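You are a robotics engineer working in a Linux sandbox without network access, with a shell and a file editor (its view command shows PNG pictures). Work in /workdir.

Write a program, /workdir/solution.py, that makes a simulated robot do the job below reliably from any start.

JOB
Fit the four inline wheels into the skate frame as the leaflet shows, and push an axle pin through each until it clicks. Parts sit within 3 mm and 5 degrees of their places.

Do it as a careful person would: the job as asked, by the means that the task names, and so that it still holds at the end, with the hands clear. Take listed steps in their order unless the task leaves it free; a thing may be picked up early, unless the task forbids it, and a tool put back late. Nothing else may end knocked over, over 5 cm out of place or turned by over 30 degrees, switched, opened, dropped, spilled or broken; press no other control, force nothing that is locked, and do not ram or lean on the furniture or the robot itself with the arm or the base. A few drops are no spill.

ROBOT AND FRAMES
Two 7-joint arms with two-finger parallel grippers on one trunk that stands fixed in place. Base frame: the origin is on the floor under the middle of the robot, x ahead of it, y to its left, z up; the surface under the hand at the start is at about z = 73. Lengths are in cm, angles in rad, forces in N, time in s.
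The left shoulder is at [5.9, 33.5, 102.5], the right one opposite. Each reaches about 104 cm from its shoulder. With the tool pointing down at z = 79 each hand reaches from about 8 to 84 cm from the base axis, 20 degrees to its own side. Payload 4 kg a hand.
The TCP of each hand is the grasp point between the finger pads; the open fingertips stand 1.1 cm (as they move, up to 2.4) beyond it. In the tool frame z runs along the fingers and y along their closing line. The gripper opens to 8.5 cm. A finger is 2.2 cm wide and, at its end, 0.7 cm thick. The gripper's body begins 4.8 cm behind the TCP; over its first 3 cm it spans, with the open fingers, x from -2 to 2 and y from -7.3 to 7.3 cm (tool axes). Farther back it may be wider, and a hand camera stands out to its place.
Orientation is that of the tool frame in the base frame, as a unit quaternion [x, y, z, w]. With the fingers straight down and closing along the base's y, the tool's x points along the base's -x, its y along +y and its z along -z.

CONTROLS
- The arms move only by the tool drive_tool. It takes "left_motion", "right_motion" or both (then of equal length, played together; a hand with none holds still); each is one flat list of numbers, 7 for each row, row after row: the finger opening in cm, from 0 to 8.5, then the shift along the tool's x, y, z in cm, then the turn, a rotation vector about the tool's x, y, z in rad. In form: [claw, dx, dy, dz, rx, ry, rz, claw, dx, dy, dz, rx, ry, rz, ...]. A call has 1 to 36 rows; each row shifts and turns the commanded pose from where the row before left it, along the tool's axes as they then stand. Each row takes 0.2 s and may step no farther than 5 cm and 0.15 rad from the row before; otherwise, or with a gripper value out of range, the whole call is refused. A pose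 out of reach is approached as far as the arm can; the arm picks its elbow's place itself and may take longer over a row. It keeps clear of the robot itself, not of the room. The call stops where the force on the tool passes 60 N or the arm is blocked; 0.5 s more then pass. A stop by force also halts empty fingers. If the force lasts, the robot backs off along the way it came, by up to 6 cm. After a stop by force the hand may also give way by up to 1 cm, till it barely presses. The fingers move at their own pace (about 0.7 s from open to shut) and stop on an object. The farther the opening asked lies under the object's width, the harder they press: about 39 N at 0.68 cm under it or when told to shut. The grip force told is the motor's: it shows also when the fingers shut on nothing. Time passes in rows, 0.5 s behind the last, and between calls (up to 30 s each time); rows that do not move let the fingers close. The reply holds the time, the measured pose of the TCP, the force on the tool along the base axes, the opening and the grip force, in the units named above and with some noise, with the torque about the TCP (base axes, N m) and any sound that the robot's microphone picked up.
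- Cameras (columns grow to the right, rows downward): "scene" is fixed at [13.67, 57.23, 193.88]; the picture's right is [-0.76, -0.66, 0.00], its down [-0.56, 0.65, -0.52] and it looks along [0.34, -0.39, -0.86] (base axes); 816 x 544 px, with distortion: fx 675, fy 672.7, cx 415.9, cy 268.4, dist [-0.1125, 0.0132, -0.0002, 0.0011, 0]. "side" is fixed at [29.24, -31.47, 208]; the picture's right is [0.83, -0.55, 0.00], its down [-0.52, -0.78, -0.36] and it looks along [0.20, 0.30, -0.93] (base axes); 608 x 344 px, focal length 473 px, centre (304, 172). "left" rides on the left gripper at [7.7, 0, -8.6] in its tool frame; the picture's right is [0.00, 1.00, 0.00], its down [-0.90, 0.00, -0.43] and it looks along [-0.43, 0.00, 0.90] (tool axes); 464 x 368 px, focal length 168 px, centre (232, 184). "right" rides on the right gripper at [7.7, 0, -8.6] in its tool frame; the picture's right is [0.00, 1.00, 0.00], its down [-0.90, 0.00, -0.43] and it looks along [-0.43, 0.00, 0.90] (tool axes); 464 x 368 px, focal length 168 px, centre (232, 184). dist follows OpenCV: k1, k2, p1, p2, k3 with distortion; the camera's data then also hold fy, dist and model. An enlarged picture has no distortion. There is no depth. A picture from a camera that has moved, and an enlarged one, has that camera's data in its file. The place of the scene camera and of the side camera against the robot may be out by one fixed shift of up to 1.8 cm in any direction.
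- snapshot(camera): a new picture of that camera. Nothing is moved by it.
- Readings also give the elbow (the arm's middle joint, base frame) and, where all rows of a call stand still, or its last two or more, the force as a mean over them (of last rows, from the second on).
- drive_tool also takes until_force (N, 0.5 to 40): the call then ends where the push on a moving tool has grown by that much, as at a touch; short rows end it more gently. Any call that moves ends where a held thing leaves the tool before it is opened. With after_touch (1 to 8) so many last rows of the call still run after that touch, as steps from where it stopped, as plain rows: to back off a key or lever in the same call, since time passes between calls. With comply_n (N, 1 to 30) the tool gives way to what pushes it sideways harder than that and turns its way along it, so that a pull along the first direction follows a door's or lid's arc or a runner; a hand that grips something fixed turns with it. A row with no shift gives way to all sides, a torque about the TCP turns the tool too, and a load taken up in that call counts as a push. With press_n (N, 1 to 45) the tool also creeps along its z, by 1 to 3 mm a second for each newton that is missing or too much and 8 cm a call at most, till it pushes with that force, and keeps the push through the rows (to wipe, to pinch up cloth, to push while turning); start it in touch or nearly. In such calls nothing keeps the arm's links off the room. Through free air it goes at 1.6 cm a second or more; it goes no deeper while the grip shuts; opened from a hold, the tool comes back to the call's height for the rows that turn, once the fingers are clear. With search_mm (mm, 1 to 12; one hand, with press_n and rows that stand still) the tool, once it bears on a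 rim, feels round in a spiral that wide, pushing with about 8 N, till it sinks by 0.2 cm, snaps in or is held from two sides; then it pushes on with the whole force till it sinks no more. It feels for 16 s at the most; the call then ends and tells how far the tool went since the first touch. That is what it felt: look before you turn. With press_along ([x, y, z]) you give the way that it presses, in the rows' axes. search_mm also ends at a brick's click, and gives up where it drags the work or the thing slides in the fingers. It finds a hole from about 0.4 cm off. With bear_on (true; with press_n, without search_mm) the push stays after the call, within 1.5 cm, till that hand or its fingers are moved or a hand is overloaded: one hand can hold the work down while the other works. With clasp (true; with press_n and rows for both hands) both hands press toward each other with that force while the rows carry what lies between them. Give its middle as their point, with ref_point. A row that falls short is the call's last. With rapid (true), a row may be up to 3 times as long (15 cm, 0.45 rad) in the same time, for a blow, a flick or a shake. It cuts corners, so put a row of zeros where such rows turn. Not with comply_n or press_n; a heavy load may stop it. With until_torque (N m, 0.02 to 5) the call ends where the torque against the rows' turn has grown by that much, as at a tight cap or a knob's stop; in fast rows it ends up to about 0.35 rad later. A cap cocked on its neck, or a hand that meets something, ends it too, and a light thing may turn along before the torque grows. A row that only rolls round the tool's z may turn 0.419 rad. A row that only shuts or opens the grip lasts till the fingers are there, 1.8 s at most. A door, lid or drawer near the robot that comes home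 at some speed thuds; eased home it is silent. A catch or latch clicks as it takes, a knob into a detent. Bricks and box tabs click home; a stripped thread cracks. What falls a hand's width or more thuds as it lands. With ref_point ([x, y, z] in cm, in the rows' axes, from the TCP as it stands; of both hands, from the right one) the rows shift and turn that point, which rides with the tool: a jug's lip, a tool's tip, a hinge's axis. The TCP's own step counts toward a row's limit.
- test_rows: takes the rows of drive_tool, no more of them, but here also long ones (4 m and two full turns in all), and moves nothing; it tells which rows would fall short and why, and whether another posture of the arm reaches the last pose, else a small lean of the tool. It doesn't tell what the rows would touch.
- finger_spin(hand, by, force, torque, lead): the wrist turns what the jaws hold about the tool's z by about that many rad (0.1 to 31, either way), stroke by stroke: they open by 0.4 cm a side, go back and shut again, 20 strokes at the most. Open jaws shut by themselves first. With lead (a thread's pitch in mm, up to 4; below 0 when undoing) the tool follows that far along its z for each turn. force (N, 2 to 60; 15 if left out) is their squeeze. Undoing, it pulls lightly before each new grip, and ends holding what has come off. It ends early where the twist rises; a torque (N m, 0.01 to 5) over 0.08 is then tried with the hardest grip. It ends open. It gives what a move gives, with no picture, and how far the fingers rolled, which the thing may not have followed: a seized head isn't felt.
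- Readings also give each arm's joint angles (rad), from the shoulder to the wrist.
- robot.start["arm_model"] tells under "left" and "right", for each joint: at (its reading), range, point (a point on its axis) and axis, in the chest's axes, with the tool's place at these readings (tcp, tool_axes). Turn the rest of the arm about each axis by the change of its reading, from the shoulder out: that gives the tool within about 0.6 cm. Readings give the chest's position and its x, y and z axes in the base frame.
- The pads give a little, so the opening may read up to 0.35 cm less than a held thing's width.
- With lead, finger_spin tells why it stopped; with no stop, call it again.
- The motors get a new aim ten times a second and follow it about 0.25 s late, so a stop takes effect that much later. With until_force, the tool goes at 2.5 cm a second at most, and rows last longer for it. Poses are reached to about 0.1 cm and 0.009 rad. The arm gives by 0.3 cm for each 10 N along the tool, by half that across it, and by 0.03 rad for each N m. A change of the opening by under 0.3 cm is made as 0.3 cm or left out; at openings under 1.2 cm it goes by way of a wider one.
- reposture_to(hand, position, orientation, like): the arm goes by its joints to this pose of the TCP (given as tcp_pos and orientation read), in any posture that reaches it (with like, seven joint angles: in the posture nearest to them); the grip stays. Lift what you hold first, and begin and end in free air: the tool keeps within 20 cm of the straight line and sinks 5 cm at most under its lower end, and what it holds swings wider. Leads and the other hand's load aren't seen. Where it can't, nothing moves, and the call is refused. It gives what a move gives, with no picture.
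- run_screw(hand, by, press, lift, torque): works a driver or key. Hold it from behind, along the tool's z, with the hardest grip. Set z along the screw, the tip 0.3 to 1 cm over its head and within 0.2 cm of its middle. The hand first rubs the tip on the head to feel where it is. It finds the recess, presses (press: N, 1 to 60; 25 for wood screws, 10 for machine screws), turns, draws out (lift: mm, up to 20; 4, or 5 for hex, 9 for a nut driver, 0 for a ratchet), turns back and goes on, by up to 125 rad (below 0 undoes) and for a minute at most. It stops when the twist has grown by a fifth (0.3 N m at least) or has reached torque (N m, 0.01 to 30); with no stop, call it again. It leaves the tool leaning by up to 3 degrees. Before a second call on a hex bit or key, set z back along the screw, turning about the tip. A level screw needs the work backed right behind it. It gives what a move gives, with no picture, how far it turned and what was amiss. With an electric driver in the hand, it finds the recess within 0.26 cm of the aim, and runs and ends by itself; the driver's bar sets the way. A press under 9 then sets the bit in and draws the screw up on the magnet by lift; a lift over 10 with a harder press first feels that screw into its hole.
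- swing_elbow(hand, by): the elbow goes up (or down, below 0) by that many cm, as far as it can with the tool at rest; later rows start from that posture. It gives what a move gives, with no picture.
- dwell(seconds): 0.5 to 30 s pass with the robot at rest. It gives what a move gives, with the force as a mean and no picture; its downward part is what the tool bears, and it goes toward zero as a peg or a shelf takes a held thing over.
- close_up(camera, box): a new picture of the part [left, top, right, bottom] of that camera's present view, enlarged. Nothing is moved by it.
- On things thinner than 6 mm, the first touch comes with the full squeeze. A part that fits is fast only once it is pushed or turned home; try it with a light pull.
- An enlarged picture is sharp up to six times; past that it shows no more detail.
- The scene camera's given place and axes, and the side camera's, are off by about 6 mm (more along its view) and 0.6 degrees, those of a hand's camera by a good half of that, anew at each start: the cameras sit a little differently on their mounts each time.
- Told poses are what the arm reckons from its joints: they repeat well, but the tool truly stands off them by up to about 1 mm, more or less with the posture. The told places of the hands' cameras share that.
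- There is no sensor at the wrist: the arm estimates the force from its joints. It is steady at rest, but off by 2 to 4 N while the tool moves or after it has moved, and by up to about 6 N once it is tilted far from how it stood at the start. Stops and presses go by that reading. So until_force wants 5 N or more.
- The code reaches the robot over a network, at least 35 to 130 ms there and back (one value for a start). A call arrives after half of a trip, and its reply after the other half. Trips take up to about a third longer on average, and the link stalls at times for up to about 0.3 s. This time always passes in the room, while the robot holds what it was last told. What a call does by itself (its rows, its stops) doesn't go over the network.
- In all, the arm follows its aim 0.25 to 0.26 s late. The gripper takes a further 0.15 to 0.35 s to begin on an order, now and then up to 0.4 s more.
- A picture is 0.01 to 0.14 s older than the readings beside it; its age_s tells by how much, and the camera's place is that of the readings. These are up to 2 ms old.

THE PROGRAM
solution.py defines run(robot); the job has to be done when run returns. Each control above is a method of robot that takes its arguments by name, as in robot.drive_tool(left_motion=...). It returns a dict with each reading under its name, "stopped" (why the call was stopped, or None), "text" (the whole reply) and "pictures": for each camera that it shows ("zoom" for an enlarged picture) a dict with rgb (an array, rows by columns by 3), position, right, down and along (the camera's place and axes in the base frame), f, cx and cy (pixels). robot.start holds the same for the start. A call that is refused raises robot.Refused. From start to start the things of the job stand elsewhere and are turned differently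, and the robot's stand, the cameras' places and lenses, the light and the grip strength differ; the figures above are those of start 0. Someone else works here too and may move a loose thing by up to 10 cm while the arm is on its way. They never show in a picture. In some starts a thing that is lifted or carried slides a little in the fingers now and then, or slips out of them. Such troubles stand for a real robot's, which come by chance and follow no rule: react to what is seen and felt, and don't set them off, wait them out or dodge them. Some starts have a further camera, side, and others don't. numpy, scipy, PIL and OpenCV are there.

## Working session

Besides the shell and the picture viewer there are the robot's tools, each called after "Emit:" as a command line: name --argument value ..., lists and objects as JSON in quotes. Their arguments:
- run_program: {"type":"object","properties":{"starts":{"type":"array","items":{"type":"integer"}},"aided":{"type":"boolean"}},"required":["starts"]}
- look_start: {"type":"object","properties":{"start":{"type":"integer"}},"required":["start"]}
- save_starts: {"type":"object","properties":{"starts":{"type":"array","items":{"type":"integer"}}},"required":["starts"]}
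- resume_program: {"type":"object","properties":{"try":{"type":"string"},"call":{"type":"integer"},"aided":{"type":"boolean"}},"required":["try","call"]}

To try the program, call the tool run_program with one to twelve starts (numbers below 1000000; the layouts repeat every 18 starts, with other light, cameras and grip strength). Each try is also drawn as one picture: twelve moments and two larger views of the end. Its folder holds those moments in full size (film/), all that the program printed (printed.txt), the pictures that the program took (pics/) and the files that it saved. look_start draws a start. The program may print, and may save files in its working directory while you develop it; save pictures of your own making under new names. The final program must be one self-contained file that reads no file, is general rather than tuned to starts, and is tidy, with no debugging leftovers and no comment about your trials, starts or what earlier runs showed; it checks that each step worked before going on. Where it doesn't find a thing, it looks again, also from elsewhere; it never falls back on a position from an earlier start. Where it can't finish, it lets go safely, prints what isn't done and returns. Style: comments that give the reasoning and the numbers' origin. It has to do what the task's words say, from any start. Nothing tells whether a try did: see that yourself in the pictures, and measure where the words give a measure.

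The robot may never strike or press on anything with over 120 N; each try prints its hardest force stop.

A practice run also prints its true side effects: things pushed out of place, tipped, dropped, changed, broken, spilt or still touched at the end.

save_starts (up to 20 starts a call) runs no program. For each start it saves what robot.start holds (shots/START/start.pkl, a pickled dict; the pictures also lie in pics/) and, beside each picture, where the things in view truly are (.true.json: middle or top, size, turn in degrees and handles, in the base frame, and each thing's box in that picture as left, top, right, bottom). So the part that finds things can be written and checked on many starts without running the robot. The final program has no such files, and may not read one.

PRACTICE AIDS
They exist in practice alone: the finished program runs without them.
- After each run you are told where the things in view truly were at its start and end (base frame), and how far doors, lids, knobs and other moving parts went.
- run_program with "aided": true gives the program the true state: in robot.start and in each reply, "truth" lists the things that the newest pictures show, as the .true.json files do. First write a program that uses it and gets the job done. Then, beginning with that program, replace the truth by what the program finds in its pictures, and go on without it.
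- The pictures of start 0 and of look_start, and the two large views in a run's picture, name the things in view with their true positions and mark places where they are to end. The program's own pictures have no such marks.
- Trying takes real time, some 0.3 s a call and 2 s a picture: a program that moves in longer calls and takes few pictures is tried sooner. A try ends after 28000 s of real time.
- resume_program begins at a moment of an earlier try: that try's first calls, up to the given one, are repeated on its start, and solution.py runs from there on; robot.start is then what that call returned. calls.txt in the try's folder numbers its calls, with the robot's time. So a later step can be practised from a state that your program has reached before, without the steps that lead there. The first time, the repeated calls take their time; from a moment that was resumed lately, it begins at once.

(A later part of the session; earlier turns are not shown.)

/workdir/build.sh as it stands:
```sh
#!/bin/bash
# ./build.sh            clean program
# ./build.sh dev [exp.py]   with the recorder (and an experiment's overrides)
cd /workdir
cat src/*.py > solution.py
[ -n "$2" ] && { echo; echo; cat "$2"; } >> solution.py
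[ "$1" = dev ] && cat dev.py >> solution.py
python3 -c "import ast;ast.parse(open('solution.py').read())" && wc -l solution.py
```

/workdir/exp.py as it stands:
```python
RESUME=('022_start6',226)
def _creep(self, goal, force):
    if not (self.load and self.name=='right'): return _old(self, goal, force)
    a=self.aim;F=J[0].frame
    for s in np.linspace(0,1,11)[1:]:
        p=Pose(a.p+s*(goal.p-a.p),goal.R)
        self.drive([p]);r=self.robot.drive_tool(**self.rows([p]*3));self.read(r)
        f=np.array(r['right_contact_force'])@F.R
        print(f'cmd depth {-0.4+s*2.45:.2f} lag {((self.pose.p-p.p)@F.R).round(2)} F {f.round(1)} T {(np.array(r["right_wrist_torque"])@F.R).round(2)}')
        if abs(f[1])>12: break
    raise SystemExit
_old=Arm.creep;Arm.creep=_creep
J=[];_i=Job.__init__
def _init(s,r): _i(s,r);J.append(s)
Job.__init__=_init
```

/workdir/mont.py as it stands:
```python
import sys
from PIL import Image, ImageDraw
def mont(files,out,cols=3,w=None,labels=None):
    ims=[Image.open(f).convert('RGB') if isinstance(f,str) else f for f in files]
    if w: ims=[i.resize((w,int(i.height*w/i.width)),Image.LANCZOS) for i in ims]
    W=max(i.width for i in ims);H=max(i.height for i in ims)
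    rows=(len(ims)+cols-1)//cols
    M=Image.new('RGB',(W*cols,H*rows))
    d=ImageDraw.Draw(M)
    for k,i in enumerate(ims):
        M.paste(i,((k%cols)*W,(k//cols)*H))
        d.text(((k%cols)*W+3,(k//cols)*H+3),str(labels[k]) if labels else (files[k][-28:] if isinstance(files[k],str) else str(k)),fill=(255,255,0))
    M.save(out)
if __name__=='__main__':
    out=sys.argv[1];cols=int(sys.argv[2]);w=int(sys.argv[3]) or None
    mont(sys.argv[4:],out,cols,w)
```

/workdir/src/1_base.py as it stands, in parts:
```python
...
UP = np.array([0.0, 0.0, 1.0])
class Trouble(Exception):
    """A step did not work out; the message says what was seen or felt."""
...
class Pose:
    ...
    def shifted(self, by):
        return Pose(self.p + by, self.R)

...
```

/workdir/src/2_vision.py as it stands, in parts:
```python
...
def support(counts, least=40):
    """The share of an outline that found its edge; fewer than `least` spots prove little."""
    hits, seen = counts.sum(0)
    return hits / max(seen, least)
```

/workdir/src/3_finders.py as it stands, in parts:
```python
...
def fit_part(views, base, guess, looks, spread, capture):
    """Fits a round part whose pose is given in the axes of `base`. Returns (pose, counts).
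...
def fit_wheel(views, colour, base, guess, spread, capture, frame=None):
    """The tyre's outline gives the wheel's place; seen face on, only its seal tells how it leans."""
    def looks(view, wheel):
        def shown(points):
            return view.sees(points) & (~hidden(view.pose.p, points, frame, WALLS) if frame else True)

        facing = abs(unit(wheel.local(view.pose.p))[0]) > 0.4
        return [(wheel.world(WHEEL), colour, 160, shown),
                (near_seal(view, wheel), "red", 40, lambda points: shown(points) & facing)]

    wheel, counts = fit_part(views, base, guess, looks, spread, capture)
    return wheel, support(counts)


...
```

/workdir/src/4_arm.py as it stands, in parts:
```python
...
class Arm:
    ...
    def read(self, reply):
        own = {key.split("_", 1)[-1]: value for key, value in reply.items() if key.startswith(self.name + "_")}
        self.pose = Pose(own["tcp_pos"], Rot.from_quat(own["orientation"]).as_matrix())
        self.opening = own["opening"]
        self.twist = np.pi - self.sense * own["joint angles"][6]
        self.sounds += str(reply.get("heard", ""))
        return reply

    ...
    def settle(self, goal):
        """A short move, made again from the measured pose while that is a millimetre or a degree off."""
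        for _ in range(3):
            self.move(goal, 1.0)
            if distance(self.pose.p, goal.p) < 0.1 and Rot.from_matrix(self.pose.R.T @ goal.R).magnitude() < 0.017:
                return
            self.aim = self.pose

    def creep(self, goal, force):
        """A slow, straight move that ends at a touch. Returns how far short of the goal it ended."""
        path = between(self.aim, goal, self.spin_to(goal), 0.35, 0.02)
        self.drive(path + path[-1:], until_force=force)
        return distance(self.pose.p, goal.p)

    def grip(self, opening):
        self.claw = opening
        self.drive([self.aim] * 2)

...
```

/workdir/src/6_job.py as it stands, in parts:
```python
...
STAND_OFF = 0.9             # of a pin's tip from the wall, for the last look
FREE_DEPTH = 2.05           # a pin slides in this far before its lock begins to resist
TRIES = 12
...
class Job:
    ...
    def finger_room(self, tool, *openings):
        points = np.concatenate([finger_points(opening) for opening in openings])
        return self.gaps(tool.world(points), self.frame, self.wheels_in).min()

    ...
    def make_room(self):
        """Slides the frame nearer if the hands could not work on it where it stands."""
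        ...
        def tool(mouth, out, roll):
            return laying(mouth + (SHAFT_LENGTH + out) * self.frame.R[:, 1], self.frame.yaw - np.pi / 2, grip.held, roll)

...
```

```bash
cd /workdir && sed -n 300,540p src/6_job.py; cat dev.py
```

```text
        arm.grip(6.5)
        arm.aim = arm.pose
        arm.rise()
        self.frame = place
        self.see_frame(arm)

    # ---- taking parts

    def take(self, arm, kind):
        """Takes the next loose part of a kind, in the easiest way for which there is room."""
        def drawback(grip):
            # The touch of a fingertip is harmless, so lack of room only counts against a grip.
            room = self.finger_room(grip.tool, grip.opening, grip.width)
            room_aside = self.finger_room(grip.tool.shifted(0.6 * UP), grip.opening)
            failures = sum(distance(grip.tool.world(5 * CUBE), tool.world(5 * CUBE)).max() < 1.5 for tool in self.failed_grips)
            return grip.price + 10 * max(0, -room) + max(0, 0.6 - room_aside) + failures

        name = kind if kind == "pin" else f"{kind} wheel"
        if not self.loose[kind]:
            raise Trouble(f"no loose {name} is in sight")
        part = seen = self.loose[kind].pop(0)
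        grips = pin_grips(part) if kind == "pin" else face_grips(part) + tyre_grips(part)
        grip, = self.approach(arm, lambda grip: [grip.tool], [(grip,) for grip in grips], drawback)
        arm.grip(grip.opening)
        for capture in (1.0, 0.4):      # from the hover, and again with the fingertips just over the part
            if kind == "pin":
                view = arm.look(seen.world(np.r_[HEAD, SHAFT]))
                seen, share = fit_pin([view], BASE, seen, [0.5, 0.5, 0.05, 0.08, 0.01], 0.65 * capture)
            else:
                view = arm.look(seen.world(1.3 * WHEEL))
                seen, share = fit_wheel([view], kind, BASE, seen, [1, 1, 0.05, 0.1, 0.02], capture, self.frame)
            if share < 0.5:
                raise Trouble(f"the {name} is not where it was seen")
            tool = seen.carry(part.relative(grip.tool))
            arm.settle(tool.shifted((3 if kind == "pin" else 4.4) * UP))
        self.failed_grips.append(tool)
        if arm.creep(tool, 8) > 0.35:
            raise Trouble(f"the fingers met something beside the {name}")
        arm.grip(0)
        closed = arm.opening
        if abs(closed - grip.width) > 0.3:
            arm.grip(grip.opening)
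            raise Trouble(f"the fingers shut to {closed:.1f} cm, not on the {name}'s {grip.width} cm")
        self.failed_grips.clear()
        arm.load = replace(grip, tool=tool)
        arm.rise()

    def put_back(self, arm):
        """Sets the held part down where it was taken."""
        grip = arm.load
        self.approach(arm, lambda: [grip.tool], [()])
        arm.move(grip.tool.shifted(4.4 * UP))
        arm.creep(grip.tool, 6)
        arm.release(grip.opening)
        arm.rise()

    # ---- wheels

    def hover_over_slot(self, arm, hole):
        def poses(flip, tilt):
            return [laying(slot(self.frame, hole).p + 7 * UP, self.frame.yaw + np.pi / 2 + flip, HELD_WHEEL, tilt)]

        self.over_frame(arm, poses, EITHER_WAY)

    def seat_wheel(self, arm, hole):
        """Lowers the wheel between the walls until the fingers nearly touch; the slot's cradle centres it as it sinks."""
        def seat(flip, roll):
            return laying(slot(self.frame, hole).p, self.frame.yaw + np.pi / 2 + flip, grip.held, roll)

        grip, above = arm.load, (WALL_TOP + WHEEL_RADIUS + 0.7) * UP
        self.hover_over_slot(arm, hole)
        view = arm.look(arm.pose.world(grip.held.world(1.3 * WHEEL)))
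        view.blinds = []
        held, share = fit_wheel([view], COLOUR_AT[hole], arm.pose, grip.held, [0.5, 0.05, 0.5, 0.05, 0.05], 1.2)
        if share < 0.5:
            raise Trouble("the wheel cannot be made out in the fingers")
        grip.held = held
        styles = [style for style in itertools.product((0, np.pi), np.radians(np.arange(-180, 180, 4)))
                  if abs(seat(*style).R[2, 1]) < 0.04 and seat(*style).R[2, 2] < 0.2]      # with the closing line level
        tool = seat(*self.approach(arm, lambda *style: [seat(*style).shifted(by) for by in (above, 2 * UP)], styles))
        opening = grip.width + 0.8
        height = next(h for h in np.arange(0.05, 9, 0.15) if self.finger_room(tool.shifted(h * UP), grip.width, opening) > 0.2)
        arm.settle(tool.shifted(above))
        if arm.creep(tool.shifted(height * UP), 8) > 0.9:
            raise Trouble("the wheel stuck above its seat")
        arm.release(opening)
        arm.rise()

    def is_seated(self, arm, hole):
        arm.claw = 5.0
        self.hover_over_slot(arm, hole)
        place = slot(self.frame, hole)
        wheel, share = fit_wheel([arm.look(place.world(1.2 * WHEEL))], COLOUR_AT[hole], place, BASE,
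                                 [0.1, 0.5, 0.5, 0.03, 0.03], 0.5, self.frame)
        return share > 0.5 and np.linalg.norm(wheel.p) < 0.4

    def mount_wheel(self, hole):
        arm = self.left
        if not arm.load:
            self.search(arm, COLOUR_AT[hole])
            if hole in self.wheels_in:
                return
            self.take(arm, COLOUR_AT[hole])
        self.seat_wheel(arm, hole)
        if not self.is_seated(arm, hole):
            raise Trouble("the wheel is not seen in its seat")
        self.wheels_in.append(hole)

    # ---- pins

    def start_pin(self, arm, hole):
        """Slides the held pin through the near wall and into the wheel, as far as it goes freely."""
        def tool(mouth, out, roll):
            return laying(mouth + (SHAFT_LENGTH + out) * self.frame.R[:, 1], self.frame.yaw - np.pi / 2, grip.held, roll)

        def tools(roll):
            return [tool(self.frame.world([hole, WALL, 0]), out, roll) for out in (STAND_OFF, -FREE_DEPTH)]

        grip = arm.load
        roll, = self.over_frame(arm, tools, [(tilt,) for tilt in TILTS])
        for _ in range(3):      # looks again whenever the look has called for a large correction
            before = tools(roll)[0]
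            arm.move(before.at_height(arm.aim.p[2]))
            arm.move(before)
            view = arm.look(np.r_[arm.pose.world(grip.outline()), self.frame.world(RING + [hole, WALL, 0])])
            held, share = fit_pin([view], arm.pose, grip.held, [0.3, 0.03, 0.3, 0.02, 0.1], 0.5)
            mouth, ring_share = fit_ring(view, self.frame, hole, arm.pose.carry(held))
            if share < 0.5 or ring_share < 0.5:
                raise Trouble("the pin or its hole cannot be made out")
            grip.held = held
            if distance(tool(mouth, STAND_OFF, roll).p, before.p) < 0.6:
                break
        arm.settle(tool(mouth, 0.4, roll))
        arm.sounds = ""
        if arm.creep(tool(mouth, -FREE_DEPTH, roll), 8) > 0.7:
            arm.move(tool(mouth, STAND_OFF, roll), 0.5)
            raise Trouble("the pin stuck at the mouth of its hole")
        arm.release(3.6)
        self.pins_in.append(hole)
        arm.rise()

    def pin_gap(self, arm, hole):
        """How far the pin's head stands off the wall, or None if no pin is seen in that hole."""
        def looks(view, pin):
            return [(pin.world(HEAD), "red", 90, view.sees)]

        view = arm.look(self.frame.world(box((hole - 1, hole + 1), (WALL, WALL + 4.5), (-1, 1))))
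        axis = self.frame.carry(Pose([hole, WALL, 0], part_axes(-np.pi / 2)))
        fits = [fit_part([view], axis, BASE.shifted([-gap, 0, 0]), looks, [0.5, 0.1, 0.03, 0.02, 0.02], 0.4)
                for gap in np.arange(0, 3.1, 0.6)]
        pin, counts = max(fits, key=lambda found: support(found[1]))
        return -pin.p[0] if support(counts) > 0.4 else None

    def click_pin(self, arm, hole):
        """Squeezes the pin home between its head and the far wall.

        Its lock takes some 20 N, and the loose frame would slide away from half that push.
        """
        home = 2 * WALL + HEAD_LENGTH
        span = home + SHAFT_LENGTH - FREE_DEPTH
        arm.claw = OPEN
        style = self.over_frame(arm, lambda *style: [pinch_grip(self.frame, hole, span, *style)], EITHER_WAY)
        gap = self.pin_gap(arm, hole)
        if gap is None:
            self.pins_in.remove(hole)
            raise Trouble("the pin is not in its hole")
        start = pinch_grip(self.frame, hole, home + gap, *style)
        arm.claw = min(OPEN, home + gap + 1.5)
        arm.settle(start.shifted(4 * UP))
        if arm.creep(start, 8) > 0.5:
            raise Trouble("the fingers met something beside the pin's head")
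        arm.grip(home + gap + 0.3)
        openings = list(np.repeat(np.linspace(home + gap, home, 6), 2))
        # The fingers press only as hard as they are asked to shut beyond what they hold.
        arm.drive([pinch_grip(self.frame, hole, opening, *style) for opening in openings],
                  [opening - 0.5 for opening in openings])
        arm.grip(0)
        arm.grip(home + 2.5)
        arm.rise()
        self.see_frame(arm)
        gap = self.pin_gap(arm, hole)
        if gap is None or gap > (0.25 if "snap" in arm.sounds else 0.08):
            raise Trouble("the pin has not clicked home")
        self.pins_home.append(hole)

    def mount_pin(self, hole):
        arm = self.right
        if not arm.load and hole not in self.pins_in:
            self.search(arm, "pin")
        if hole not in self.pins_in:
            if not arm.load:
                self.take(arm, "pin")
            self.start_pin(arm, hole)
        self.click_pin(arm, hole)

    # ---- the whole

    def attempt(self, step, *args):
        """Runs a step; after trouble it clears the parts and begins the step again from what is seen."""
        troubles_in_hand = 0
        for _ in range(TRIES):
            try:
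                for arm in self.arms:
                    arm.rise()
                    if arm.load and troubles_in_hand >= 3:      # a fresh grip may do better
                        self.put_back(arm)
                if args:
                    self.make_room()
                return step(*args)
            except (Trouble, self.robot.Refused) as trouble:
                print(f"Trouble: {trouble}.")
                troubles_in_hand = troubles_in_hand + 1 if self.left.load or self.right.load else 0
        raise Trouble("too many tries")

    def work(self):
        self.attempt(self.survey)
        self.attempt(self.find_label)
        for hole in COLOUR_AT:
            self.attempt(self.mount_wheel, hole)
        for hole in SLOTS:
            self.attempt(self.mount_pin, hole)

    def withdraw(self):
        for arm in self.arms:
            if arm.load:
                self.put_back(arm)
            arm.park()


def run(robot):
    job = Job(robot)
    try:
        job.work()
        print("All four wheels are in the frame and all four pins have clicked home.")
    except Trouble:
        print(f"Not done: {4 - len(job.wheels_in)} wheels are not in the frame "
              f"and {4 - len(job.pins_home)} pins have not clicked home.")
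    with contextlib.suppress(Trouble):
        job.attempt(job.withdraw)


# DEV: record all calls; with RESUME=(folder, call) the first calls are answered from that run's log
import pickle, traceback
class _Rec:
    def __init__(self, robot):
        self._r, self.log, self.old = robot, [], []
        self.start, self.Refused = robot.start, robot.Refused
        if 'RESUME' in globals():
            self.start, old = pickle.load(open(f'/workdir/runs/{RESUME[0]}/log.pkl', 'rb'))
            self.old = old[:RESUME[1]]
    def __getattr__(self, name):
        def call(**kw):
            if len(self.log) < len(self.old):
                n, k, r = self.old[len(self.log)]
                assert n == name, f'diverged at {len(self.log) + 1}: {name} vs {n}'
                self.log.append((n, k, r))
                if isinstance(r, str): raise self.Refused(r)
                return r
            try:
                r = getattr(self._r, name)(**kw)
            except self.Refused as e:
                self.log.append((name, kw, 'REFUSED ' + str(e))); raise
            self.log.append((name, kw, dict(r)))
            return r
        return call
_run = run
def run(robot):
    rec = _Rec(robot)
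    try:
        _run(rec)
    except BaseException:
        print(traceback.format_exc()[-1500:])
    finally:
        pickle.dump((dict(rec.start), rec.log), open('log.pkl', 'wb'))
        print('calls', len(rec.log), 'pictures', sum(n in ('snapshot', 'close_up') for n, _, _ in rec.log))
```

```bash
cd /workdir && python3 - <<'E'
import re
p='src/6_job.py'; s=open(p).read()
s=s.replace("FREE_DEPTH = 2.05           # a pin slides in this far before its lock begins to resist",
"FREE_DEPTH = 2.05           # the farthest that a pin slides in before its lock resists; the least is 1.2 cm")
s=s.replace("if arm.creep(tool(mouth, -FREE_DEPTH, roll), 8) > 0.7:","if FREE_DEPTH - arm.creep(tool(mouth, -FREE_DEPTH, roll), 8) < 0.9:")
open(p,'w').write(s)
E
cat rp.py; ls v/rp | head -50
```

```text
"""replay a run's log offline with diagnostics: python3 rp.py runs/NNN_startS [-q] [-old]"""
import sys,pickle,glob,io,os
from PIL import Image,ImageDraw
from mont import mont
d=sys.argv[1] if '/' in sys.argv[1] else sorted(glob.glob(f'runs/*_start{sys.argv[1]}'))[-1]
src=open(d+'/solution.py').read().split('# DEV')[0] if '-new' not in sys.argv else ''.join(open(f).read() for f in sorted(glob.glob('src/*.py')))
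exec(src)
np.set_printoptions(suppress=True,linewidth=200)
start,log=pickle.load(open(d+'/log.pkl','rb'))
Q='-q' in sys.argv
class End(BaseException): pass
class Player:
    class Refused(Exception): pass
    def __init__(s): s.start=start;s.k=0;s.truth=[];s.t=0
    def __getattr__(s,name):
        def call(**kw):
            if s.k>=len(log): raise End('log ended')
            n,k,r=log[s.k];s.k+=1
            if n!=name: raise End(f'diverged at {s.k}: {name} vs {n}')
            if isinstance(r,str): raise s.Refused(r)
            if n in('snapshot','close_up'): s.truth=r.get('truth') or []
            if n=='test_rows' and 'every row' not in r['text']: print(f'  #{s.k} test',r['text'][:200].replace('\n',' '))
            if n=='drive_tool':
                s.t=r['t'];h=[x for x in k if 'motion' in x][0].split('_')[0]
                if '-m' in sys.argv or r['stopped'] or 'heard' in r or ('until_force' in k and not Q):
                    print(f"  #{s.k} t{r['t']} {h} {r[h+'_tcp_pos']} F{r[h+'_contact_force']} o{r[h+'_opening']} g{r[h+'_grasp_force']} rows{len(k[h+'_motion'])//7}",k.get('until_force',''),r['stopped'] or '',r.get('heard',''))
            return r
        return call
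P=Player();shots=[]
def near(name,p):
    c=[t for t in P.truth if name in t['name'] and 'board' not in t['name']]
    return min(c,key=lambda t:distance(t['centre'],p)) if c else None
_fit=fit
def fit(views,solids,start,spread,capture):
    x,c=_fit(views,solids,start,spread,capture)
    if '-p' in sys.argv:
        v=views[-1]
        if not shots or shots[-1][0] is not v: shots.append((v,P.k,[]))
        for pts,col,n,shown in solids(v,x):
            pick,_=outline(v.project(pts),n);X=pick(pts);shots[-1][2].append((v.project(X),shown(X) if shown else np.ones(n,bool)))
    return x,c
def patch(name,show):
    if name not in globals(): return
    f=globals()[name]
    def g(*a,**k):
        r=f(*a,**k)
        if (not Q or name in('label_contrast','locate_wheel','locate_pin')) and not sys._getframe(1).f_back.f_code.co_name.startswith(('locate','find_'+'frame')) and sys._getframe(1).f_code.co_name!='find_frame': print(f'  #{P.k} {name}',show(r,*a))
        return r
    globals()[name]=g
def s_frame(r,v,g,*a):
    f,s=r;t=near('frame',f.p);o=f'{f.p.round(2)} {np.degrees(f.yaw):.1f} sup {s:.2f} moved {g.local(f.p).round(2)}'
    return o+(f" | err {f.R[:2,:2].T@(f.p[:2]-t['centre'][:2]).round(2)} {(np.degrees(f.yaw)-t['yaw']+90)%180-90:.1f} label {'ok' if abs(wrap(f.yaw-np.radians(t['yaw'])))>2 else 'no'}".replace('\n','') if t else '')
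def s_wheel(r,v,col,base,*a):
    w,s=r;W=base.carry(w);t=near(col,W.p);o=f'{col} {w.p.round(2)} {np.degrees([w.yaw,w.rise]).round(1)} sup {s:.2f}'
    return o+(f" | err {(W.p-t['centre']).round(2)} {(np.degrees(W.yaw)-t['yaw'])%180-90:.1f} tilt {t['tilt']}" if t else '')
def s_pin(r,v,base,*a):
    w,s=r;W=base.carry(w);c=W.world([1.05,0,0]);t=near('pin',c);o=f'{w.p.round(2)} {np.degrees([w.yaw,w.rise]).round(1)} sup {s:.2f}'
    return o+(f" | err {((c-t['centre'])@W.R).round(2)} {(np.degrees(W.yaw)-t['yaw'])%180-90:.1f} rise {np.degrees(W.rise):.1f} tilt {t['tilt']}" if t else '')
np.set_printoptions(precision=2)
patch('fit_frame',s_frame);patch('fit_wheel',s_wheel);patch('fit_pin',s_pin)
patch('locate_wheel',lambda r,b,m,col,f:s_wheel(r,None,col,BASE));patch('locate_pin',lambda r,*a:s_pin(r,None,BASE))
patch('fit_ring',lambda r,v,f,h,p:f'{(f.local(r[0])-[h,WALL,0]).round(2)} sup {r[1]:.2f}')
patch('calibrate',lambda r,*a:f'{(r[0].p-MOUNT.p).round(2)} sup {r[1]:.2f}')
patch('label_contrast',lambda r,v,f:f"{r:.2f} truth {[abs(wrap(f.yaw-np.radians(t['yaw'])))>2 for t in P.truth if 'frame' in t['name']]}")
patch('find_leaflet',lambda r,*a:f'{r[0].p.round(1)} {np.degrees(r[0].yaw):.0f} {r[1]:.2f}')
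def mpatch(name,before=None,after=None):
    if not hasattr(Job,name): return
    f=getattr(Job,name)
    def g(self,*a,**k):
        if before: print(before(self,*a))
        r=f(self,*a,**k)
        if after and after(self,r,*a): print(after(self,r,*a))
        return r
    setattr(Job,name,g)
for n in('survey','find_label','mount_wheel','mount_pin'): mpatch(n,lambda s,*a,n=n:f'== {n} {a} #{P.k} t{P.t}')
mpatch('approach',None,lambda s,r,arm,*a:'' if Q else f'  #{P.k} style {(r[0].width,r[0].opening,round(float(r[0].price),2),np.degrees(r[0].tool.lean_and_yaw()[0]).round()) if r and isinstance(r[0],Grip) else np.degrees(r).round()} span {arm.posture(arm.aim)[0]:.1f} twist {arm.twist:.2f}')
mpatch('better_place',None,lambda s,r,*a:r and f'  relocate {(r.p-s.frame.p).round(1)} {np.degrees(wrap(r.yaw-s.frame.yaw)):.0f} strain {np.degrees(s.strain(s.frame)):.0f}->{np.degrees(s.strain(r)):.0f} crowd {s.crowding(s.frame):.1f}->{s.crowding(r):.1f}')
mpatch('pin_gap',None,lambda s,r,*a:f'  #{P.k} gap {r if r is None else round(r,2)}')
try: run(P)
except End as e: print(e)
if shots:
    os.makedirs('v/rp',exist_ok=True)
    for f in glob.glob('v/rp/*'): os.remove(f)
    for v,k,L in shots:
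        I=Image.fromarray(np.uint8(v.rgb.clip(0,255)));I=I.resize((I.width*2,I.height*2),Image.BICUBIC);D=ImageDraw.Draw(I)
        for uv,sh in L:
            for (u,w),s in zip(uv*2,sh): D.ellipse([u-1,w-1,u+1,w+1],fill=(0,255,0) if s else(255,0,255))
        I.save(f'v/rp/{k}.png')
101.png
102.png
106.png
109.png
116.png
117.png
126.png
127.png
128.png
135.png
139.png
14.png
141.png
149.png
156.png
160.png
162.png
169.png
17.png
170.png
179.png
18.png
180.png
184.png
186.png
193.png
194.png
203.png
204.png
211.png
214.png
221.png
224.png
232.png
235.png
24.png
242.png
245.png
256.png
263.png
267.png
270.png
277.png
280.png
292.png
299.png
30.png
303.png
306.png
313.png
```

```bash
cd /workdir && python3 rp.py runs/022_start6 -q -p 2>&1 | head -40; python3 mont.py v/m.png 2 700 v/rp/53.png v/rp/156.png v/rp/160.png v/rp/263.png
```

```text
== survey () #0 t0
== find_label () #18 t3.8
  #25 label_contrast 0.60 truth [np.False_]
  relocate [-3.   1.5  0. ] 0 strain 28->20 crowd 0.0->0.0
== mount_wheel (-11.25,) #39 t47.0
  #53 locate_wheel orange [66.5  27.77 77.47] [2.  0.1] sup 0.72 | err [-0.   -0.03  0.07] -0.0 tilt 90
  #64 t84.6 left [66.46, 27.81, 89.48] F[-1.8, -1.1, 2.3] o0.0 g30.8 rows8  stopped in row 6 (left hand): the held thing left the tool; the commanded pose is now the measured one 
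Trouble: the part has slipped out of the left hand.
== mount_wheel (-11.25,) #65 t84.6
  #77 locate_wheel orange [66.51 27.82 77.52] [2.9 0. ] sup 0.72 | err [ 0.01 -0.08  0.12] -0.1 tilt 90
== mount_wheel (11.25,) #102 t128.9
== mount_wheel (-3.75,) #127 t158.8
  #135 locate_wheel teal [66.84 17.38 77.43] [ 2.1 -1.3] sup 0.84 | err [-0.06 -0.02  0.03] 0.1 tilt 90
  #147 t182.9 left [65.99, -3.41, 91.43] F[-0.5, -1.1, 0.5] o0.0 g29.5 rows14  stopped in row 12 (left hand): the held thing left the tool; the commanded pose is now the measured one thud
Trouble: the part has slipped out of the left hand.
== mount_wheel (-3.75,) #148 t182.9
  #156 locate_wheel teal [69.49  9.23 74.  ] [-64.5  84.2] sup 0.82 | err [-0.01 -0.07 -0.2 ] 34.5 tilt 0
== mount_wheel (3.75,) #180 t230.5
== mount_pin (-11.25,) #204 t260.6
  #227 t298.7 right [72.73, -11.86, 81.91] F[0.5, -1.0, -0.5] o1.56 g38.1 rows8 8 stopped in row 8 (right hand): the force on the tool changed by as much as was asked; the commanded pose now lies on the row's line, as far along as the tool got 
Trouble: the pin stuck at the mouth of its hole.
== mount_pin (-11.25,) #229 t302.4
  #237 t310.4 right [72.74, -11.78, 81.92] F[0.4, -0.3, 0.2] o1.56 g37.8 rows9 8 stopped in row 9 (right hand): the force on the tool changed by as much as was asked; the commanded pose now lies on the row's line, as far along as the tool got 
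Trouble: the pin stuck at the mouth of its hole.
== mount_pin (-11.25,) #239 t314.1
  #247 t321.9 right [72.81, -11.73, 81.94] F[0.5, -2.3, -0.9] o1.56 g38.1 rows8 8 stopped in row 8 (right hand): the force on the tool changed by as much as was asked; the commanded pose now lies on the row's line, as far along as the tool got 
Trouble: the pin stuck at the mouth of its hole.
== mount_pin (-11.25,) #255 t337.1
  #263 locate_pin [ 71.57 -38.52  75.35] [15.6  5.6] sup 0.91 | err [-0.02 -0.03  0.15] -1.4 rise 5.6 tilt 90
  #283 t373.8 right [72.69, -11.75, 82.04] F[0.8, -0.8, -2.3] o1.6 g37.7 rows9 8 stopped in row 9 (right hand): the force on the tool changed by as much as was asked; the commanded pose now lies on the row's line, as far along as the tool got 
Trouble: the pin stuck at the mouth of its hole.
== mount_pin (-11.25,) #291 t388.9
  #299 locate_pin [ 71.61 -38.58  75.32] [16.3  0.9] sup 0.84 | err [-0.1  -0.06  0.03] -0.7 rise 0.9 tilt 90
  #319 t425.4 right [72.71, -11.75, 82.02] F[0.7, -0.5, -1.1] o1.6 g38.2 rows8 8 stopped in row 8 (right hand): the force on the tool changed by as much as was asked; the commanded pose now lies on the row's line, as far along as the tool got 
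Trouble: the pin stuck at the mouth of its hole.
== mount_pin (-11.25,) #327 t440.3
  #335 locate_pin [ 71.56 -38.62  75.36] [16.1  2. ] sup 0.84 | err [-0.06 -0.12  0.09] -0.9 rise 2.0 tilt 90
  #354 t475.7 right [72.71, -11.66, 82.06] F[-0.2, -0.8, -2.5] o1.56 g37.7 rows9 8 stopped in row 9 (right hand): the force on the tool changed by as much as was asked; the commanded pose now lies on the row's line, as far along as the tool got 
Trouble: the pin stuck at the mouth of its hole.
== mount_pin (-11.25,) #362 t491.0
```

View /workdir/v/m.png

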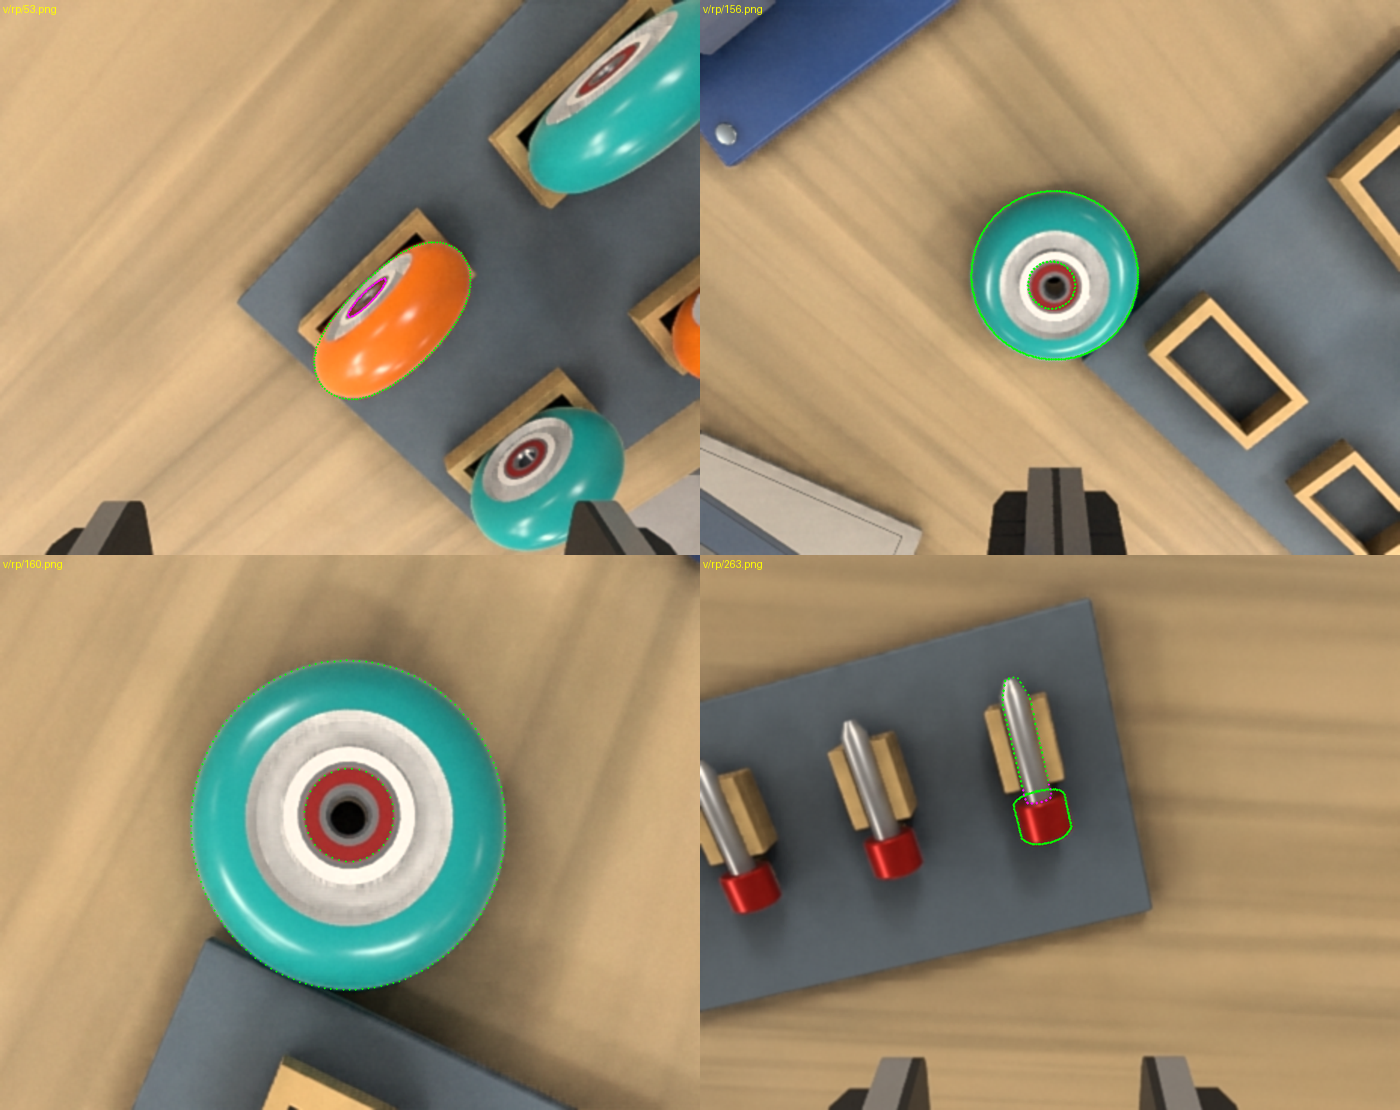

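```bash
cd /workdir && python3 - <<'E'
p='src/3_finders.py'; s=open(p).read()
s=s.replace('''    wheel, counts = fit_part(views, base, guess, looks, spread, capture)
    return wheel, support(counts)''','''    wheel, counts = fit_part(views, base, guess, looks, spread, capture)
    return wheel, support(counts[::2])''')
open(p,'w').write(s)
p='src/6_job.py'; s=open(p).read()
s=s.replace('''                if args:
                    self.make_room()
''','')
s=s.replace('''        arm = self.left
        if not arm.load:
            self.search''','''        arm = self.left
        self.make_room()
        if not arm.load:
            self.search''')
s=s.replace('''        arm = self.right
        if not arm.load and hole''','''        arm = self.right
        self.make_room()
        if not arm.load and hole''')
s=s.replace('''        height = next(h for h in np.arange(0.05, 9, 0.15) if self.finger_room(tool.shifted(h * UP), grip.width, opening) > 0.2)
        arm.settle(tool.shifted(above))
        if arm.creep(tool.shifted(height * UP), 8) > 0.9:
''','''        lowest = next((pose for pose in (tool.shifted(height * UP) for height in np.arange(0.05, above[2], 0.15))
                       if self.finger_room(pose, grip.width, opening) > 0.2), None)
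        if not lowest:
            raise Trouble("held as it is, the wheel cannot be brought between the walls")
        arm.settle(tool.shifted(above))
        if arm.creep(lowest, 8) > 0.9:
''')
open(p,'w').write(s)
import glob
fs=sorted(glob.glob('src/*.py'))
for f in fs:
    t=open(f).read().strip('\n')+'\n'
    open(f,'w').write(t+('\n\n' if f!=fs[-1] else ''))
E
./build.sh dev
```

```text
1495 solution.py
```

Emit:
run_program --starts '[2,5,6,8,10,11]' --aided true

```text
start 2: the program ran to its end; ended at 449 s after 324 calls; force stops 0; side effects: none; picture: runs/024_start2/film.png
truly, at the start (base frame, cm): skate frame middle [59.0, 3.7, 77.4], turned 78.0 degrees; orange inline wheel middle [71.6, 38.3, 77.4], turned -86.0 degrees; teal inline wheel middle [62.0, 37.6, 77.4], turned -86.0 degrees; teal inline wheel middle [72.3, 27.9, 77.4], turned -86.0 degrees; orange inline wheel middle [62.8, 27.2, 77.4], turned -86.0 degrees; axle pin middle [63.9, -18.3, 75.3], turned -86.0 degrees; axle pin middle [64.3, -23.1, 75.3], turned -86.0 degrees; axle pin middle [64.6, -27.8, 75.3], turned -86.0 degrees; axle pin middle [64.9, -32.6, 75.3], turned -86.0 degrees; skate wheel board middle [67.2, 32.7, 74.1], turned -86.0 degrees; axle pin board middle [63.3, -25.5, 74.2], turned -86.0 degrees
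truly, at the end (base frame, cm): skate frame middle [57.9, 3.7, 77.4], turned 73.0 degrees; orange inline wheel middle [61.2, 14.5, 80.6], turned -107.0 degrees; teal inline wheel middle [56.8, 0.1, 80.6], turned -107.0 degrees; teal inline wheel middle [58.9, 7.3, 80.6], turned -107.0 degrees; orange inline wheel middle [54.6, -7.0, 80.6], turned -107.0 degrees; axle pin middle [59.4, 7.2, 80.6], turned 73.0 degrees; axle pin middle [55.1, -7.2, 80.7], turned -107.0 degrees; axle pin middle [57.2, 0.0, 80.6], turned 73.0 degrees; axle pin middle [61.7, 14.3, 80.6], turned 73.0 degrees
Trouble: the pin stuck at the mouth of its hole.
Trouble: the pin stuck at the mouth of its hole.
Trouble: the pin is not in its hole.
All four wheels are in the frame and all four pins have clicked home.
calls 324 pictures 87

start 5: the program ran to its end; ended at 416 s after 280 calls; force stops 0; side effects: none; picture: runs/024_start5/film.png
truly, at the start (base frame, cm): skate frame middle [58.0, 15.9, 77.4], turned 170.0 degrees; orange inline wheel middle [60.5, 43.8, 77.4], turned -81.0 degrees; teal inline wheel middle [51.0, 42.4, 77.4], turned -81.0 degrees; teal inline wheel middle [62.0, 33.6, 77.4], turned -81.0 degrees; orange inline wheel middle [52.5, 32.1, 77.4], turned -81.0 degrees; axle pin middle [62.1, -15.6, 75.3], turned -116.0 degrees; axle pin middle [60.0, -20.0, 75.3], turned -116.0 degrees; axle pin middle [57.9, -24.3, 75.3], turned -116.0 degrees; axle pin middle [55.8, -28.6, 75.3], turned -116.0 degrees; skate wheel board middle [56.5, 38.0, 74.1], turned -81.0 degrees; axle pin board middle [57.9, -21.6, 74.2], turned -116.0 degrees
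truly, at the end (base frame, cm): skate frame middle [57.9, 5.1, 77.4], turned 179.0 degrees; orange inline wheel middle [46.7, 5.2, 80.6], turned 179.0 degrees; teal inline wheel middle [61.7, 5.1, 80.6], turned 180.0 degrees; teal inline wheel middle [54.2, 5.2, 80.6], turned 179.0 degrees; orange inline wheel middle [69.2, 5.0, 80.6], turned 179.0 degrees; axle pin middle [46.7, 5.8, 80.6], turned 179.0 degrees; axle pin middle [54.2, 5.7, 80.6], turned 179.0 degrees; axle pin middle [69.2, 5.5, 80.7], turned 180.0 degrees; axle pin middle [61.7, 5.6, 80.6], turned 180.0 degrees; skate wheel board middle [56.6, 38.0, 74.1], turned -81.0 degrees
All four wheels are in the frame and all four pins have clicked home.
calls 280 pictures 74

start 6: the program ran to its end; ended at 479 s after 340 calls; force stops 0; side effects: none; picture: runs/024_start6/film.png
truly, at the start (base frame, cm): skate frame middle [66.1, -5.8, 77.4], turned -14.0 degrees; orange inline wheel middle [66.5, 27.8, 77.4], turned -88.0 degrees; teal inline wheel middle [56.9, 27.5, 77.4], turned -88.0 degrees; teal inline wheel middle [66.9, 17.4, 77.4], turned -88.0 degrees; orange inline wheel middle [57.3, 17.1, 77.4], turned -88.0 degrees; axle pin middle [68.4, -24.4, 75.3], turned -73.0 degrees; axle pin middle [69.8, -28.9, 75.3], turned -73.0 degrees; axle pin middle [71.2, -33.5, 75.3], turned -73.0 degrees; axle pin middle [72.6, -38.1, 75.3], turned -73.0 degrees; skate wheel board middle [61.9, 22.5, 74.1], turned -88.0 degrees; axle pin board middle [69.4, -31.6, 74.2], turned -73.0 degrees
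truly, at the end (base frame, cm): skate frame middle [63.0, -4.0, 77.4], turned -15.0 degrees; orange inline wheel middle [73.9, -6.9, 80.6], turned 165.0 degrees; teal inline wheel middle [59.4, -3.0, 80.6], turned 165.0 degrees; teal inline wheel middle [66.6, -5.0, 80.6], turned 165.0 degrees; orange inline wheel middle [52.1, -1.1, 80.6], turned -15.0 degrees; axle pin middle [52.0, -1.6, 80.7], turned -15.0 degrees; axle pin middle [59.2, -3.5, 80.6], turned -15.0 degrees; axle pin middle [66.5, -5.5, 80.6], turned -15.0 degrees; axle pin middle [73.7, -7.4, 80.6], turned -15.0 degrees
Trouble: the pin stuck at the mouth of its hole.
Trouble: the pin stuck at the mouth of its hole.
Trouble: the pin stuck at the mouth of its hole.
All four wheels are in the frame and all four pins have clicked home.
calls 340 pictures 86

start 8: the program ran to its end; ended at 510 s after 322 calls; force stops 0; side effects: none; picture: runs/024_start8/film.png
truly, at the start (base frame, cm): skate frame middle [58.0, -12.4, 77.4], turned -161.0 degrees; orange inline wheel middle [58.9, 25.1, 77.4], turned -110.0 degrees; teal inline wheel middle [49.9, 28.4, 77.4], turned -110.0 degrees; teal inline wheel middle [55.4, 15.4, 77.4], turned -110.0 degrees; orange inline wheel middle [46.3, 18.6, 77.4], turned -110.0 degrees; axle pin middle [57.6, -33.5, 75.3], turned -74.0 degrees; axle pin middle [58.9, -38.1, 75.3], turned -74.0 degrees; axle pin middle [60.2, -42.7, 75.3], turned -74.0 degrees; axle pin middle [61.6, -47.3, 75.3], turned -74.0 degrees; skate wheel board middle [52.6, 21.9, 74.1], turned -110.0 degrees; axle pin board middle [58.5, -40.7, 74.2], turned -74.0 degrees
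truly, at the end (base frame, cm): skate frame middle [58.0, -12.5, 77.4], turned -161.0 degrees; orange inline wheel middle [68.7, -8.8, 80.6], turned 19.0 degrees; teal inline wheel middle [61.6, -11.2, 80.6], turned -161.0 degrees; teal inline wheel middle [54.5, -13.7, 80.6], turned -161.0 degrees; orange inline wheel middle [47.4, -16.2, 80.6], turned 19.0 degrees; axle pin middle [68.5, -8.3, 80.7], turned -160.0 degrees; axle pin middle [47.2, -15.7, 80.6], turned -161.0 degrees; axle pin board middle [58.5, -40.7, 74.2], turned -74.0 degrees; skate wheel board middle [52.5, 21.9, 74.1], turned -110.0 degrees
Trouble: the part has slipped out of the left hand.
Trouble: the part has slipped out of the left hand.
All four wheels are in the frame and all four pins have clicked home.
calls 322 pictures 86

start 10: the program ran to its end; ended at 411 s after 288 calls; force stops 0; side effects: none; picture: runs/024_start10/film.png
truly, at the start (base frame, cm): skate frame middle [65.7, -10.3, 77.4], turned 91.0 degrees; orange inline wheel middle [71.7, 22.4, 77.4], turned -114.0 degrees; teal inline wheel middle [62.9, 26.3, 77.4], turned -114.0 degrees; teal inline wheel middle [67.4, 12.9, 77.4], turned -114.0 degrees; orange inline wheel middle [58.7, 16.8, 77.4], turned -114.0 degrees; axle pin middle [60.6, -32.8, 75.3], turned -88.0 degrees; axle pin middle [60.8, -37.6, 75.3], turned -88.0 degrees; axle pin middle [60.9, -42.4, 75.3], turned -88.0 degrees; axle pin middle [61.1, -47.2, 75.3], turned -88.0 degrees; skate wheel board middle [65.2, 19.6, 74.1], turned -114.0 degrees; axle pin board middle [59.7, -40.0, 74.2], turned -88.0 degrees
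truly, at the end (base frame, cm): skate frame middle [60.8, -7.3, 77.4], turned 91.0 degrees; orange inline wheel middle [60.5, 3.9, 80.6], turned -89.0 degrees; teal inline wheel middle [60.9, -11.1, 80.6], turned -89.0 degrees; teal inline wheel middle [60.7, -3.6, 80.6], turned -89.0 degrees; orange inline wheel middle [61.1, -18.6, 80.6], turned -89.0 degrees; axle pin middle [61.6, -18.6, 80.7], turned 92.0 degrees; axle pin middle [61.4, -11.1, 80.7], turned 91.0 degrees; axle pin middle [61.2, -3.6, 80.6], turned 91.0 degrees; axle pin middle [61.0, 3.9, 80.6], turned 91.0 degrees; axle pin board middle [59.7, -40.0, 74.2], turned -88.0 degrees
All four wheels are in the frame and all four pins have clicked home.
calls 288 pictures 74

start 11: the program ran to its end; ended at 462 s after 303 calls; force stops 0; side effects: none; picture: runs/024_start11/film.png
truly, at the start (base frame, cm): skate frame middle [71.5, 2.0, 77.4], turned -14.0 degrees; orange inline wheel middle [70.5, 27.2, 77.4], turned -115.0 degrees; teal inline wheel middle [61.8, 31.2, 77.4], turned -115.0 degrees; teal inline wheel middle [66.1, 17.7, 77.4], turned -115.0 degrees; orange inline wheel middle [57.4, 21.8, 77.4], turned -115.0 degrees; axle pin middle [60.2, -25.5, 75.3], turned -102.0 degrees; axle pin middle [59.2, -30.2, 75.3], turned -102.0 degrees; axle pin middle [58.1, -34.9, 75.3], turned -102.0 degrees; axle pin middle [57.1, -39.6, 75.3], turned -102.0 degrees; axle pin board middle [57.5, -32.3, 74.2], turned -102.0 degrees; skate wheel board middle [63.9, 24.5, 74.1], turned -115.0 degrees
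truly, at the end (base frame, cm): skate frame middle [65.4, 2.2, 77.4], turned -14.0 degrees; orange inline wheel middle [76.3, -0.6, 80.6], turned -14.0 degrees; teal inline wheel middle [61.8, 3.1, 80.6], turned 166.0 degrees; teal inline wheel middle [69.1, 1.2, 80.6], turned 166.0 degrees; orange inline wheel middle [54.5, 5.0, 80.6], turned 166.0 degrees; axle pin middle [54.4, 4.5, 80.7], turned -14.0 degrees; axle pin middle [61.7, 2.6, 80.6], turned -14.0 degrees; axle pin middle [68.9, 0.7, 80.6], turned -14.0 degrees; axle pin middle [76.2, -1.1, 80.6], turned -14.0 degrees; axle pin board middle [57.5, -32.3, 74.2], turned -102.0 degrees
All four wheels are in the frame and all four pins have clicked home.
calls 303 pictures 78
```

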